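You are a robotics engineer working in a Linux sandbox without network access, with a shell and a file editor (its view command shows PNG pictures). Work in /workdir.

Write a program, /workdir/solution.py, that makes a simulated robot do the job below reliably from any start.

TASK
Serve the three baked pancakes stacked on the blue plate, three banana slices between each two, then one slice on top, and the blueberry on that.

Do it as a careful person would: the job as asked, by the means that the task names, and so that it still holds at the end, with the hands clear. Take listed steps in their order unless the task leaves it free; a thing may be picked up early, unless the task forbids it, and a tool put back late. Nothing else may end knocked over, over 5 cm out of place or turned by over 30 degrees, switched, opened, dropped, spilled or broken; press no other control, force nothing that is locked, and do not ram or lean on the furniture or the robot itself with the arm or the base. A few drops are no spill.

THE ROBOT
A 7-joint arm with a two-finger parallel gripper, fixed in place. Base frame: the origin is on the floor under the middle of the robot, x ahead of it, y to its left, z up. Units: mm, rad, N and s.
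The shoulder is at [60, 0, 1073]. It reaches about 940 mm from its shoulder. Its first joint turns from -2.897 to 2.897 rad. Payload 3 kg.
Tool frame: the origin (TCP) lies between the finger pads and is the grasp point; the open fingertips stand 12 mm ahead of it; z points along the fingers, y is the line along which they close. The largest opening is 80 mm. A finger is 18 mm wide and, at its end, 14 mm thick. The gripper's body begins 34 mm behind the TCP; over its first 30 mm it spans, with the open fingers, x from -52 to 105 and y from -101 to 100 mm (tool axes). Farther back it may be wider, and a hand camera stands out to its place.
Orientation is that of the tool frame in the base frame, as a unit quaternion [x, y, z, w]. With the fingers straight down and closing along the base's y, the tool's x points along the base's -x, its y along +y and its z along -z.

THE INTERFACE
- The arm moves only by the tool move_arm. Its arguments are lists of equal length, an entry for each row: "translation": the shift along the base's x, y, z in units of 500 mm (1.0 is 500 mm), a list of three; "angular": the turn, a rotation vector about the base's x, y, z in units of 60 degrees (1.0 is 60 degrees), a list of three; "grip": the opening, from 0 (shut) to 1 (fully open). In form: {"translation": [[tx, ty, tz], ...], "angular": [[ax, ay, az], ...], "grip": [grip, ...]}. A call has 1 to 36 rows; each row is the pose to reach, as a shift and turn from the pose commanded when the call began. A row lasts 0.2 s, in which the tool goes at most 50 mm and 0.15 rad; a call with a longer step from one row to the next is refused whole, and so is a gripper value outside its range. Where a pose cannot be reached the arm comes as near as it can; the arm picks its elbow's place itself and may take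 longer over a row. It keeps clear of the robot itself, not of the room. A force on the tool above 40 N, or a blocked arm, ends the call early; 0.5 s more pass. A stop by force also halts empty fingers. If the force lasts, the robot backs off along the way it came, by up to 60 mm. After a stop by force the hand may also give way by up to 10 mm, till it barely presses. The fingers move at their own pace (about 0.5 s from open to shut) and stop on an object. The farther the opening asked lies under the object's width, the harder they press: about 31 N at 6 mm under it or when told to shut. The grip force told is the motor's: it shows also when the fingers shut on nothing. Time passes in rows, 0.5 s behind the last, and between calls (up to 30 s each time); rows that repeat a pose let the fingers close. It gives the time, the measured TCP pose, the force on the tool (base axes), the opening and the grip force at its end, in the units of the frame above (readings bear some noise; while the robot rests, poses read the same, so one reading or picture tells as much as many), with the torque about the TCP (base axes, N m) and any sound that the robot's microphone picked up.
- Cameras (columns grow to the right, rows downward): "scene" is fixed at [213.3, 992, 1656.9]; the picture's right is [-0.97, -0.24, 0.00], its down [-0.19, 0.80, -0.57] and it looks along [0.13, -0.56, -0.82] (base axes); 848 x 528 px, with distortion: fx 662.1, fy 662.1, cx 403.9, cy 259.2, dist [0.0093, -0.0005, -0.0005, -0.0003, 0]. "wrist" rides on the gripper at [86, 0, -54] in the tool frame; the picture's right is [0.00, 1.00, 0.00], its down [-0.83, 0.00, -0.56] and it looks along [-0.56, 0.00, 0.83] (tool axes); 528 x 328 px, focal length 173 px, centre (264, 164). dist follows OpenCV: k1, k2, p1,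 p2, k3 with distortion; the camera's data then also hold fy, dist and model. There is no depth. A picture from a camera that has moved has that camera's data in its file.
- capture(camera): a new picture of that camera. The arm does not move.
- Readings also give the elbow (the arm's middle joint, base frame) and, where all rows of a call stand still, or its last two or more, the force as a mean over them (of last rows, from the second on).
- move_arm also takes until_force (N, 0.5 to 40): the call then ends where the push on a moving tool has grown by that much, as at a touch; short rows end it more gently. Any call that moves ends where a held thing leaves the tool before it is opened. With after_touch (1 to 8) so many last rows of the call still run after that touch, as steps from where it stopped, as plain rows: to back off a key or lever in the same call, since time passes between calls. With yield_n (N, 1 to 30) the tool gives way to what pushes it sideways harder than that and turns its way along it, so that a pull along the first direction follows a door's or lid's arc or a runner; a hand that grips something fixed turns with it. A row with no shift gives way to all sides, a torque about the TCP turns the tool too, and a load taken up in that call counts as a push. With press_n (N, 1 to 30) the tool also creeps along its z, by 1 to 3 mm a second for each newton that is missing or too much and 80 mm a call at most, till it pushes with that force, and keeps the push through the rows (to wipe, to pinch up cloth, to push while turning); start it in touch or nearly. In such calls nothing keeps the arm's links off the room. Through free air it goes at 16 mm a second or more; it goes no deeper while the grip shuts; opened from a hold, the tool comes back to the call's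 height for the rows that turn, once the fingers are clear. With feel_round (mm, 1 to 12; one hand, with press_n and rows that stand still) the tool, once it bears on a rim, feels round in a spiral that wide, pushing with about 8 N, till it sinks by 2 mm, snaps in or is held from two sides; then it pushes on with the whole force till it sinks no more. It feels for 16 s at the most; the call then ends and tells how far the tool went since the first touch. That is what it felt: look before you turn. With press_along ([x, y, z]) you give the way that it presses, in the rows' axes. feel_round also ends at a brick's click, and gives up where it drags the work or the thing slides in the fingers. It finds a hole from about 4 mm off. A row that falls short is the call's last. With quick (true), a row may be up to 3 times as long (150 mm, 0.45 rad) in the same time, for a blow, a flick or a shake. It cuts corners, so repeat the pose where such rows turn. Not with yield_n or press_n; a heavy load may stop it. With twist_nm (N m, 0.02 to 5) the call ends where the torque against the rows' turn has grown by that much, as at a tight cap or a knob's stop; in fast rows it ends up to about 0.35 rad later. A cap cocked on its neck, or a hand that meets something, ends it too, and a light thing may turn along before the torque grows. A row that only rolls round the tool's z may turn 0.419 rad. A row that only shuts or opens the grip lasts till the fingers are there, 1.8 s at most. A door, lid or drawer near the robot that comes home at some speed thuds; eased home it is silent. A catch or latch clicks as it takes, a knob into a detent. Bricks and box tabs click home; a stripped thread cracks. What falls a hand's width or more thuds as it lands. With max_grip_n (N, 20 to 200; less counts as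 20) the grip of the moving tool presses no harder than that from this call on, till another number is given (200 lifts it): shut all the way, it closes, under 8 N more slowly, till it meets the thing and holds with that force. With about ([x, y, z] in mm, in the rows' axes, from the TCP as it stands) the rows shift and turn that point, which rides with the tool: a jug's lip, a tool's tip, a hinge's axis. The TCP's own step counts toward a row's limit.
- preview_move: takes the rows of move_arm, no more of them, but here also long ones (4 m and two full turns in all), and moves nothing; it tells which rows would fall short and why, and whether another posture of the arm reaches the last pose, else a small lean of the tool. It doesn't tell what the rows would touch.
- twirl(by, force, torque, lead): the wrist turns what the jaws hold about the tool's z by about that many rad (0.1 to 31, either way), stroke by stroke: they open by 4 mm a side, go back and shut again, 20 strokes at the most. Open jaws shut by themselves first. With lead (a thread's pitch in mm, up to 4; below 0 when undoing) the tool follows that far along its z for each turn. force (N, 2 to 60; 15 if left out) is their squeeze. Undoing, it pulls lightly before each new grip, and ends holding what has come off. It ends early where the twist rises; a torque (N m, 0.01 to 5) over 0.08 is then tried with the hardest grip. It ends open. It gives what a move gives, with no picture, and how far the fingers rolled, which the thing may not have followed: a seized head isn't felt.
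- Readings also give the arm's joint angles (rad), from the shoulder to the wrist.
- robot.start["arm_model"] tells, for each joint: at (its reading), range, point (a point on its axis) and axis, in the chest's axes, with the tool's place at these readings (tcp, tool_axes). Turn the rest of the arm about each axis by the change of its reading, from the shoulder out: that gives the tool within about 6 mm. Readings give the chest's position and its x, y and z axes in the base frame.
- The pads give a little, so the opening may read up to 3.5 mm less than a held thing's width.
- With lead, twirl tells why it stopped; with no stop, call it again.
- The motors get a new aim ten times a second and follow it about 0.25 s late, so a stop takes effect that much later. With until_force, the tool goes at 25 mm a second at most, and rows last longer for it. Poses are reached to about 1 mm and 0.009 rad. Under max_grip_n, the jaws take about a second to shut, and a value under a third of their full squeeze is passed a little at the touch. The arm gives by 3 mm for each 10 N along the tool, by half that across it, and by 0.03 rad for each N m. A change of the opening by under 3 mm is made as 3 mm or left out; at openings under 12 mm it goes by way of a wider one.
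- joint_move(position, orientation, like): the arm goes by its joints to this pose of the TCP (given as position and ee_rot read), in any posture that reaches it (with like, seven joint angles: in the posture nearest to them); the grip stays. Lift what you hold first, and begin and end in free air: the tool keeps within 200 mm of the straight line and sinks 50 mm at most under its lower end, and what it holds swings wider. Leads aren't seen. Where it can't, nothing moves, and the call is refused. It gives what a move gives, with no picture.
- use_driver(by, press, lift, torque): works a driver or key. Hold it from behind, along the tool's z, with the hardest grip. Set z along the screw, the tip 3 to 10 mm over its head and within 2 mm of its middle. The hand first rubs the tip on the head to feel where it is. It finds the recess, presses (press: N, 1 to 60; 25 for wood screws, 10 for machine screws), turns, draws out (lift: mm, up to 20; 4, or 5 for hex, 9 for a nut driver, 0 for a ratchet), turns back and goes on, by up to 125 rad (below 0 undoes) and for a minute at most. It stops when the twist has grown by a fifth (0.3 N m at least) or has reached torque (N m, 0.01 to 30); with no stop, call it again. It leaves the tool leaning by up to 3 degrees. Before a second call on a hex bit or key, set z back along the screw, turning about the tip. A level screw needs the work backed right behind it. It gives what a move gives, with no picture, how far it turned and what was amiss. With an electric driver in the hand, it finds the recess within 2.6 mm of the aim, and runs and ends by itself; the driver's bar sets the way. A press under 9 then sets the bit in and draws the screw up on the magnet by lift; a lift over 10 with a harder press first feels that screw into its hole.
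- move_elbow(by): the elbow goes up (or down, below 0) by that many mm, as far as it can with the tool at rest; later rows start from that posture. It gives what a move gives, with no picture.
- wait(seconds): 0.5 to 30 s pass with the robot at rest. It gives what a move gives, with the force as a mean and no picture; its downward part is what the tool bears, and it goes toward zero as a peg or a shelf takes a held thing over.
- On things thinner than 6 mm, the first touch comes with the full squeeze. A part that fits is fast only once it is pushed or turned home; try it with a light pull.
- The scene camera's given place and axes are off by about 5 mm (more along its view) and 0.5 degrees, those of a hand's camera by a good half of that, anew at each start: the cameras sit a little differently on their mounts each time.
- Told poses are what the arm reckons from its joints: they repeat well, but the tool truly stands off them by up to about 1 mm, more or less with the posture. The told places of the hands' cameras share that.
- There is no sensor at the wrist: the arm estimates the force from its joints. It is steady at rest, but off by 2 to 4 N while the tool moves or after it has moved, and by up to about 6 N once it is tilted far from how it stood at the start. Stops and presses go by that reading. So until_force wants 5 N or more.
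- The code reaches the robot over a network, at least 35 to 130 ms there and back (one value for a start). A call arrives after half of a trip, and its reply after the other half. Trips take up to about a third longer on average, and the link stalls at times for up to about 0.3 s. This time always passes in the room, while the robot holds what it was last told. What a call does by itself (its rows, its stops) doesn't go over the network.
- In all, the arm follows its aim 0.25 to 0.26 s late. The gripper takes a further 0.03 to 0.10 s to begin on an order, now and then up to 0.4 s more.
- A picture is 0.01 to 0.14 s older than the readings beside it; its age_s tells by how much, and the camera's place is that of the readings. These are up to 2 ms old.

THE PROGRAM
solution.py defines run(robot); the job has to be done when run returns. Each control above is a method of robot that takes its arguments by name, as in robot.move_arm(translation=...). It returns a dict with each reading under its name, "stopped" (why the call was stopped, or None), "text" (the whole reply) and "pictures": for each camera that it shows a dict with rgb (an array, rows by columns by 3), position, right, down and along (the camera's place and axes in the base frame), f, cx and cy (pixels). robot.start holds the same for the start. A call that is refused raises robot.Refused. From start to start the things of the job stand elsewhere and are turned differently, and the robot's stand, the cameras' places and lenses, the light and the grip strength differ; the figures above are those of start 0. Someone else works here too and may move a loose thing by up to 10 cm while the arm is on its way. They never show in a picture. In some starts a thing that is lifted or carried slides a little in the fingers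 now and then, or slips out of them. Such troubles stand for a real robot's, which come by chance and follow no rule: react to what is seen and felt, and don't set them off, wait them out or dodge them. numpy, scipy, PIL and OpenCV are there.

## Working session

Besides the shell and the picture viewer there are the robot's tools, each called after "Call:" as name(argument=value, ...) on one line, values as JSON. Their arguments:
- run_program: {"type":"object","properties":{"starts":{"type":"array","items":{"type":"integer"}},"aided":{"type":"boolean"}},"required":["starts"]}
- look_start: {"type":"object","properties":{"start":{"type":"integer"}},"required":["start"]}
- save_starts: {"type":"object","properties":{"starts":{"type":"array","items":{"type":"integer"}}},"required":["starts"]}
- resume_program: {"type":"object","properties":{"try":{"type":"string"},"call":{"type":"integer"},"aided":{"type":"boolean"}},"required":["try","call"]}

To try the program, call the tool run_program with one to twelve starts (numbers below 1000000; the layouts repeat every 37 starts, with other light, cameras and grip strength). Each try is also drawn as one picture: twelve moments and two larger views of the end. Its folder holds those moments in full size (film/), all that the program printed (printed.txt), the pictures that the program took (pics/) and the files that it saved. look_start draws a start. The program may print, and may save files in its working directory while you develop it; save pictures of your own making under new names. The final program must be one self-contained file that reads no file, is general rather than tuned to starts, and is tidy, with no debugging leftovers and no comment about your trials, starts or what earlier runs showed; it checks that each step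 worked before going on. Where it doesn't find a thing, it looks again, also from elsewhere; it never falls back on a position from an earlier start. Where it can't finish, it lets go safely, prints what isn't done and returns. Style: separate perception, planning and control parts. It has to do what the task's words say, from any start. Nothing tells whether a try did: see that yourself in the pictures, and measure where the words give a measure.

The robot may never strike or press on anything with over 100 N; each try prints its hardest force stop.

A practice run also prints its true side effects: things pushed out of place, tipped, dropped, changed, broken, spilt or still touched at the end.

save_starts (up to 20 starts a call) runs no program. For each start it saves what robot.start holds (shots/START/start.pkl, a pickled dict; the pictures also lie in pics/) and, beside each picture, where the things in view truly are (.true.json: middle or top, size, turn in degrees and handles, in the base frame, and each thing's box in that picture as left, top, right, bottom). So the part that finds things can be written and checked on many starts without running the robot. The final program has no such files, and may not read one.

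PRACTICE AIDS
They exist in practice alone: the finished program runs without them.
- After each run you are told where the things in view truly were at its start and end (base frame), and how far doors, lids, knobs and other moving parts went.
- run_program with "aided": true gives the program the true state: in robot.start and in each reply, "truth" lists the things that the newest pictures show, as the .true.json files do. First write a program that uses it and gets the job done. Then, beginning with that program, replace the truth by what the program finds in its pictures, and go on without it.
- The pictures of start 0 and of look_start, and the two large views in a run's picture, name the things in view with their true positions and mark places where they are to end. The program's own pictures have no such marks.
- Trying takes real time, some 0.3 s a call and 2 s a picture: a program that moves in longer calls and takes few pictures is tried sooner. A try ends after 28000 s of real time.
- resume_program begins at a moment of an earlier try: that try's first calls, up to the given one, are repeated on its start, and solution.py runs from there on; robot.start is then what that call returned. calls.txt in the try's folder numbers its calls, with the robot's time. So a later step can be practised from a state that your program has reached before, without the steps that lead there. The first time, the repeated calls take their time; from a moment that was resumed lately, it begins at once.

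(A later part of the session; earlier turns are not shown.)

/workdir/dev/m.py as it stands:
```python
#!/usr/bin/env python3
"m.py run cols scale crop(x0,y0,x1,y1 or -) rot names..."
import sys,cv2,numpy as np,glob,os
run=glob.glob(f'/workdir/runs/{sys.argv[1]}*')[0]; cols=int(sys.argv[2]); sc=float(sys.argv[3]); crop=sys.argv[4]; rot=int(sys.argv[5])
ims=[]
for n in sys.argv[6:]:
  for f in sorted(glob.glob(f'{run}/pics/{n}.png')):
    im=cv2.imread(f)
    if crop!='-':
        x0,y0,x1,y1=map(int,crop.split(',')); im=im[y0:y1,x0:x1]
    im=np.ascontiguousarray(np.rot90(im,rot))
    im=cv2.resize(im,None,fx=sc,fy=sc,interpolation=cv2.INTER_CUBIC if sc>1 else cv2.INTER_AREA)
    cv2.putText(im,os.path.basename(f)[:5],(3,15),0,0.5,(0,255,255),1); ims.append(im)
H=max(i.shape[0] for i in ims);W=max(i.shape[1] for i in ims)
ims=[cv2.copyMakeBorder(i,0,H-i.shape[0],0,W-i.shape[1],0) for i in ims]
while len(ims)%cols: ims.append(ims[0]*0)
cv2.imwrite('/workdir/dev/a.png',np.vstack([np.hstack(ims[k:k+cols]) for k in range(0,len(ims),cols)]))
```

View /workdir/dev/a.png

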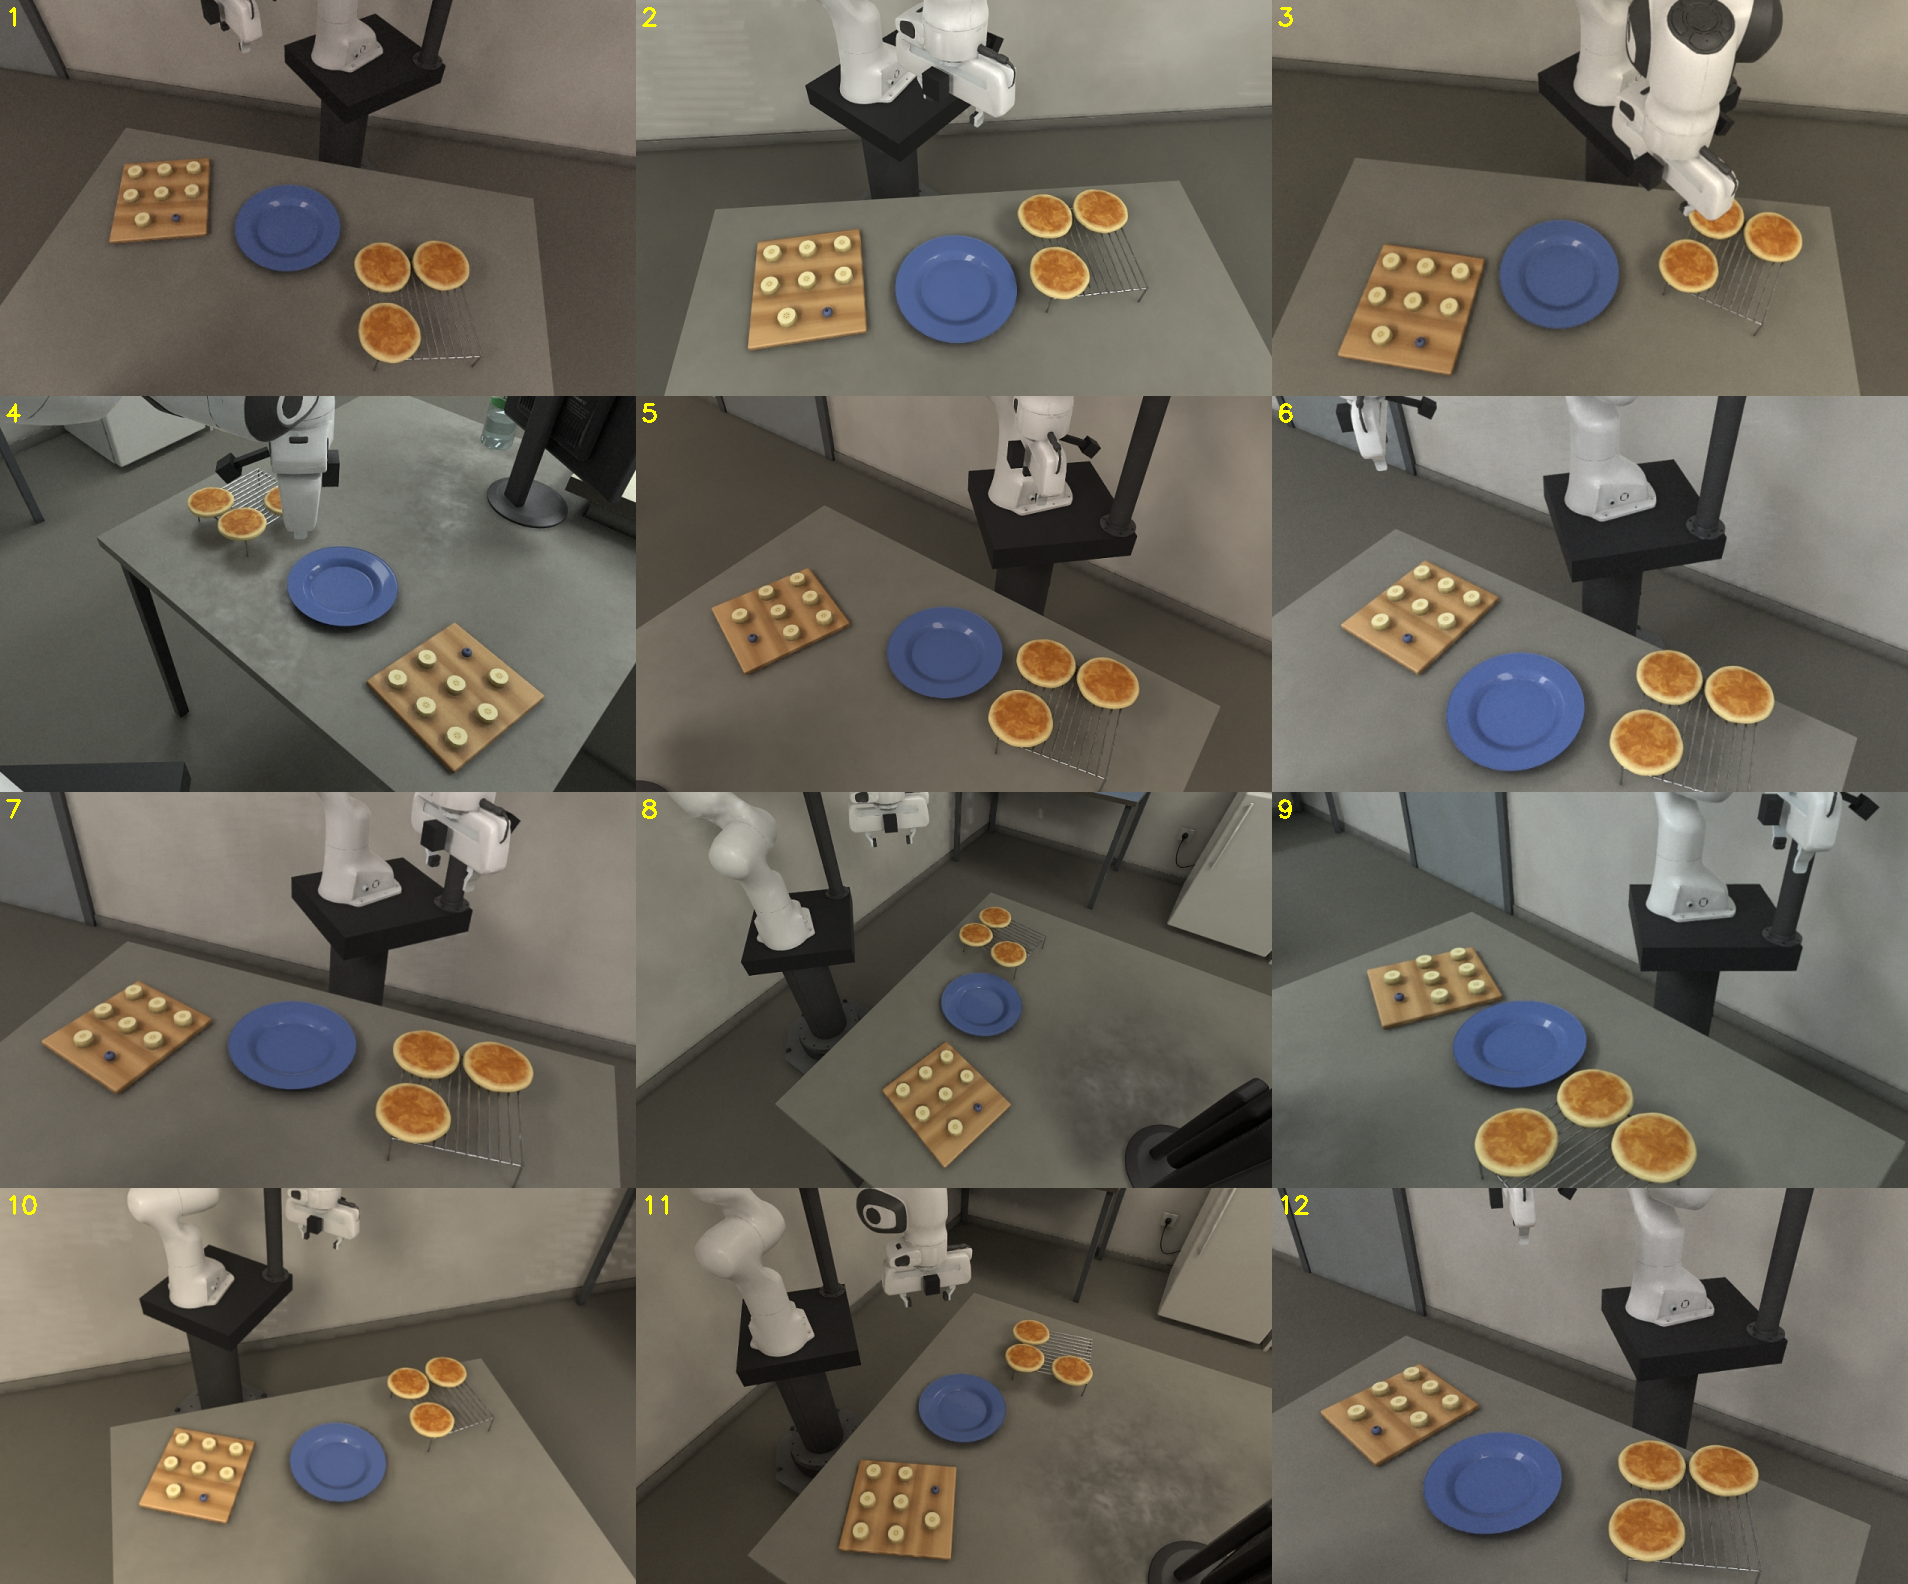

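View /workdir/dev/b.png

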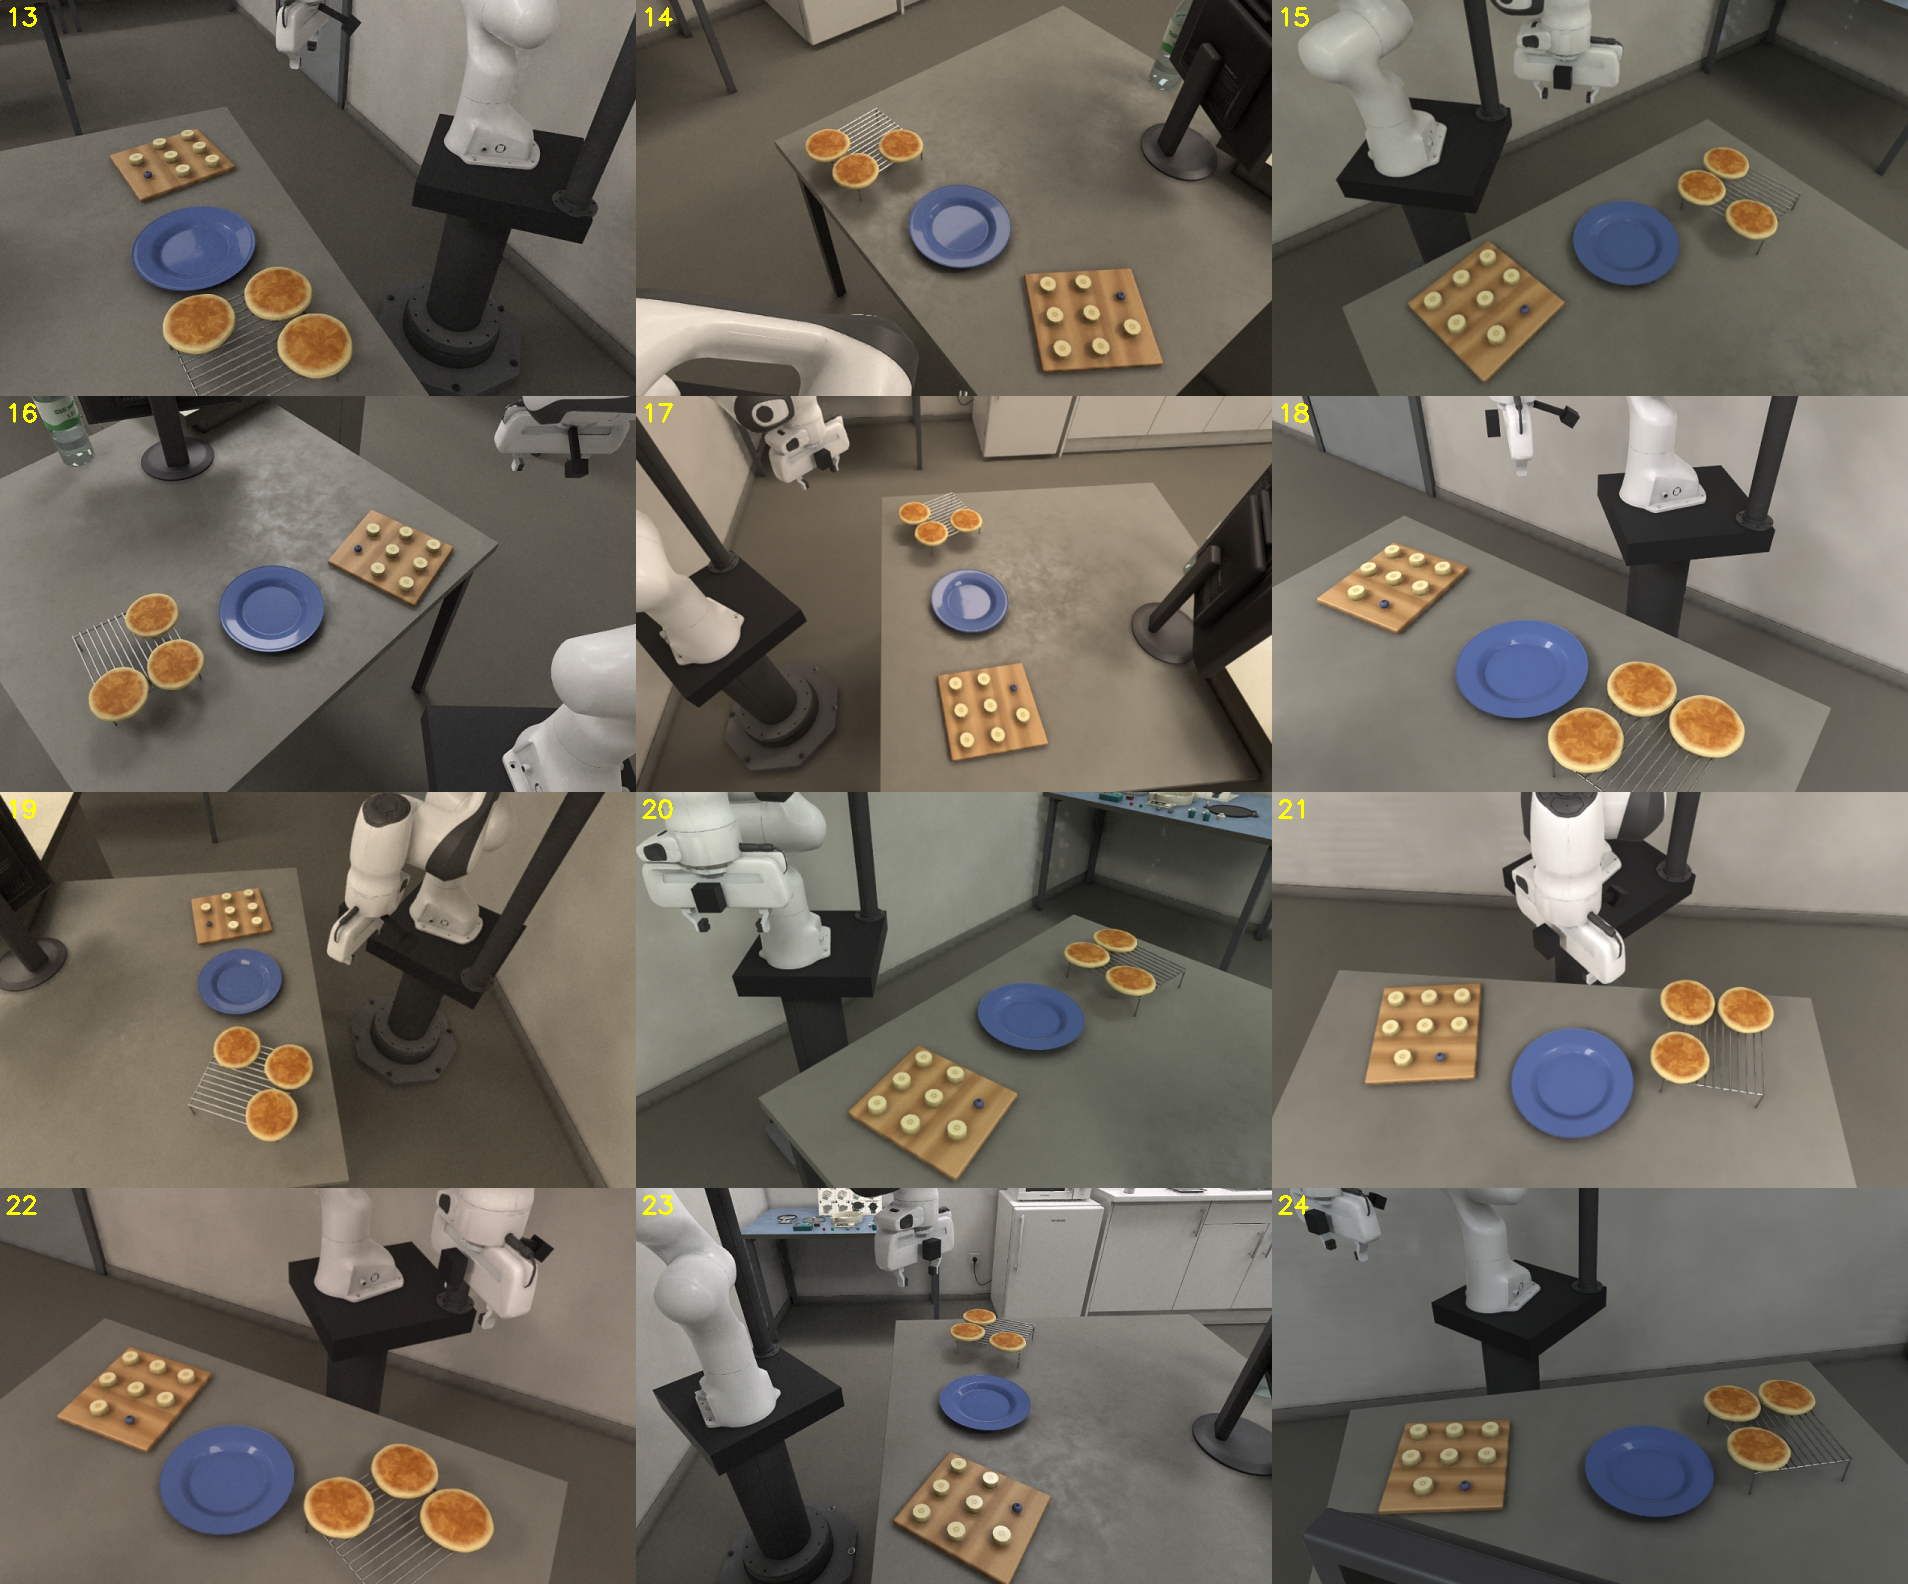

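```bash
cd /workdir && ls runs/016_start16 runs/016_start16/pics | head -70; cat runs/016_start16/calls.txt | head -8; python3 dev/m.py 016 3 1.2 - 0 001_wrist 002_wrist 003_wrist 005_wrist 010_wrist 012_wrist 014_wrist 015_wrist 019_wrist
```

```text
runs/016_start16:
calls.txt
film
film.png
pics
printed.txt
solution.py

runs/016_start16/pics:
000_scene.json
000_scene.png
000_wrist.json
000_wrist.png
006_wrist.json
006_wrist.png
009_wrist.json
009_wrist.png
011_wrist.json
011_wrist.png
013_wrist.json
013_wrist.png
017_wrist.json
017_wrist.png
019_wrist.json
019_wrist.png
021_wrist.json
021_wrist.png
024_wrist.json
024_wrist.png
026_wrist.json
026_wrist.png
028_wrist.json
028_wrist.png
030_wrist.json
030_wrist.png
033_wrist.json
033_wrist.png
046_wrist.json
046_wrist.png
059_wrist.json
059_wrist.png
072_wrist.json
072_wrist.png
080_wrist.json
080_wrist.png
082_wrist.json
082_wrist.png
084_wrist.json
084_wrist.png
087_wrist.json
087_wrist.png
090_wrist.json
090_wrist.png
093_wrist.json
093_wrist.png
095_wrist.json
095_wrist.png
097_wrist.json
097_wrist.png
099_wrist.json
099_wrist.png
102_wrist.json
102_wrist.png
104_wrist.json
104_wrist.png
1 3.8 s move_arm
2 6.3 s move_arm
3 7.7 s move_arm
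4 9.3 s move_arm
5 9.4 s capture
6 12.0 s move_arm
7 12.1 s capture
8 12.9 s move_arm
```

View /workdir/dev/a.png

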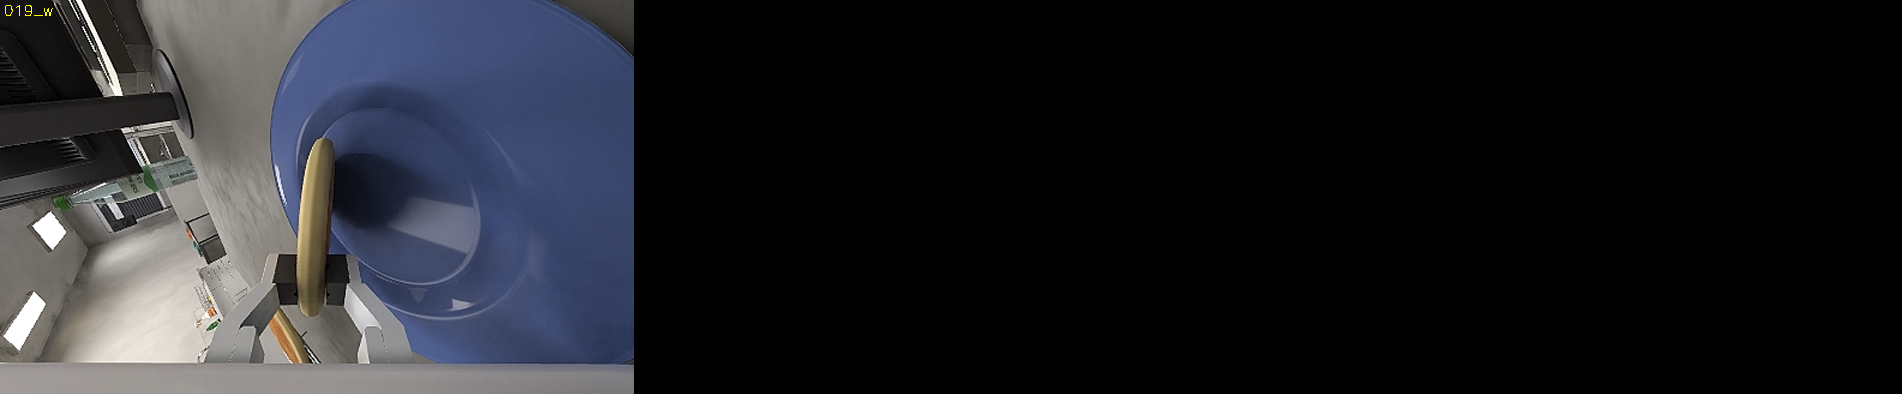

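```bash
cd /workdir && python3 dev/m.py 016 3 1.1 - 0 006_wrist 009_wrist 013_wrist 033_wrist 072_wrist 090_wrist 097_wrist 102_wrist 104_wrist; python3 -c "
import pickle;s=pickle.load(open('shots/0/start.pkl','rb'));print({k:v for k,v in s.items() if k not in('pictures','text')})"
```

```text
{'stopped': None, 'time_s': 0.0, 'position': [68.9, 434.0, 1019.2], 'ee_rot': [0.0, 1.0, 0.0, 0.0], 'force': [0.0, 0.0, 0.0], 'wrist_torque': [0.0, 0.0, 0.0], 'gripper_width': 79.9, 'gripper_force': 0.1, 'joint angles': [1.148, -0.297, 0.396, 2.512, 0.143, 0.911, 1.44], 'elbow': [23.0, -5.2, 1397.0], 'chest position': [0.1, 0.0, 1072.8], 'chest axes': [[1.0, 0.0, 0.0], [0.0, 1.0, 0.0], [0.0, 0.0, 1.0]], 'arm_model': {'at': [1.14843, -0.29706, 0.39532, 2.5117, 0.14364, 0.91071, 1.43955], 'range': [[-2.86234, 2.86234], [-1.72788, 1.72788], [-2.86234, 2.86234], [0.10472, 3.03687], [-2.86234, 2.86234], [-0.57596, 3.12414], [-3.64774, 2.07694]], 'point': [[60.0, 0.0, 0.0], [60.0, 0.0, 0.0], [22.1, -84.4, 302.2], [23.0, -4.9, 324.4], [57.4, 346.9, 153.3], [57.4, 346.9, 153.3], [68.8, 434.1, 46.2]], 'axis': [[0.0, 0.0, 1.0], [-0.9122, 0.4098, 0.0], [-0.1199, -0.2669, 0.9562], [-0.9927, 0.0423, -0.1127], [0.103, 0.7828, -0.6137], [-0.9914, 0.1307, 0.0003], [-0.0003, -0.0006, -1.0]], 'slides': [False, False, False, False, False, False, False], 'tcp': [68.8, 434.0, -53.8], 'tool_axes': [[-1.0, -0.0003, 0.0003], [-0.0003, 1.0, -0.0006], [-0.0003, -0.0006, -1.0]]}}
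```

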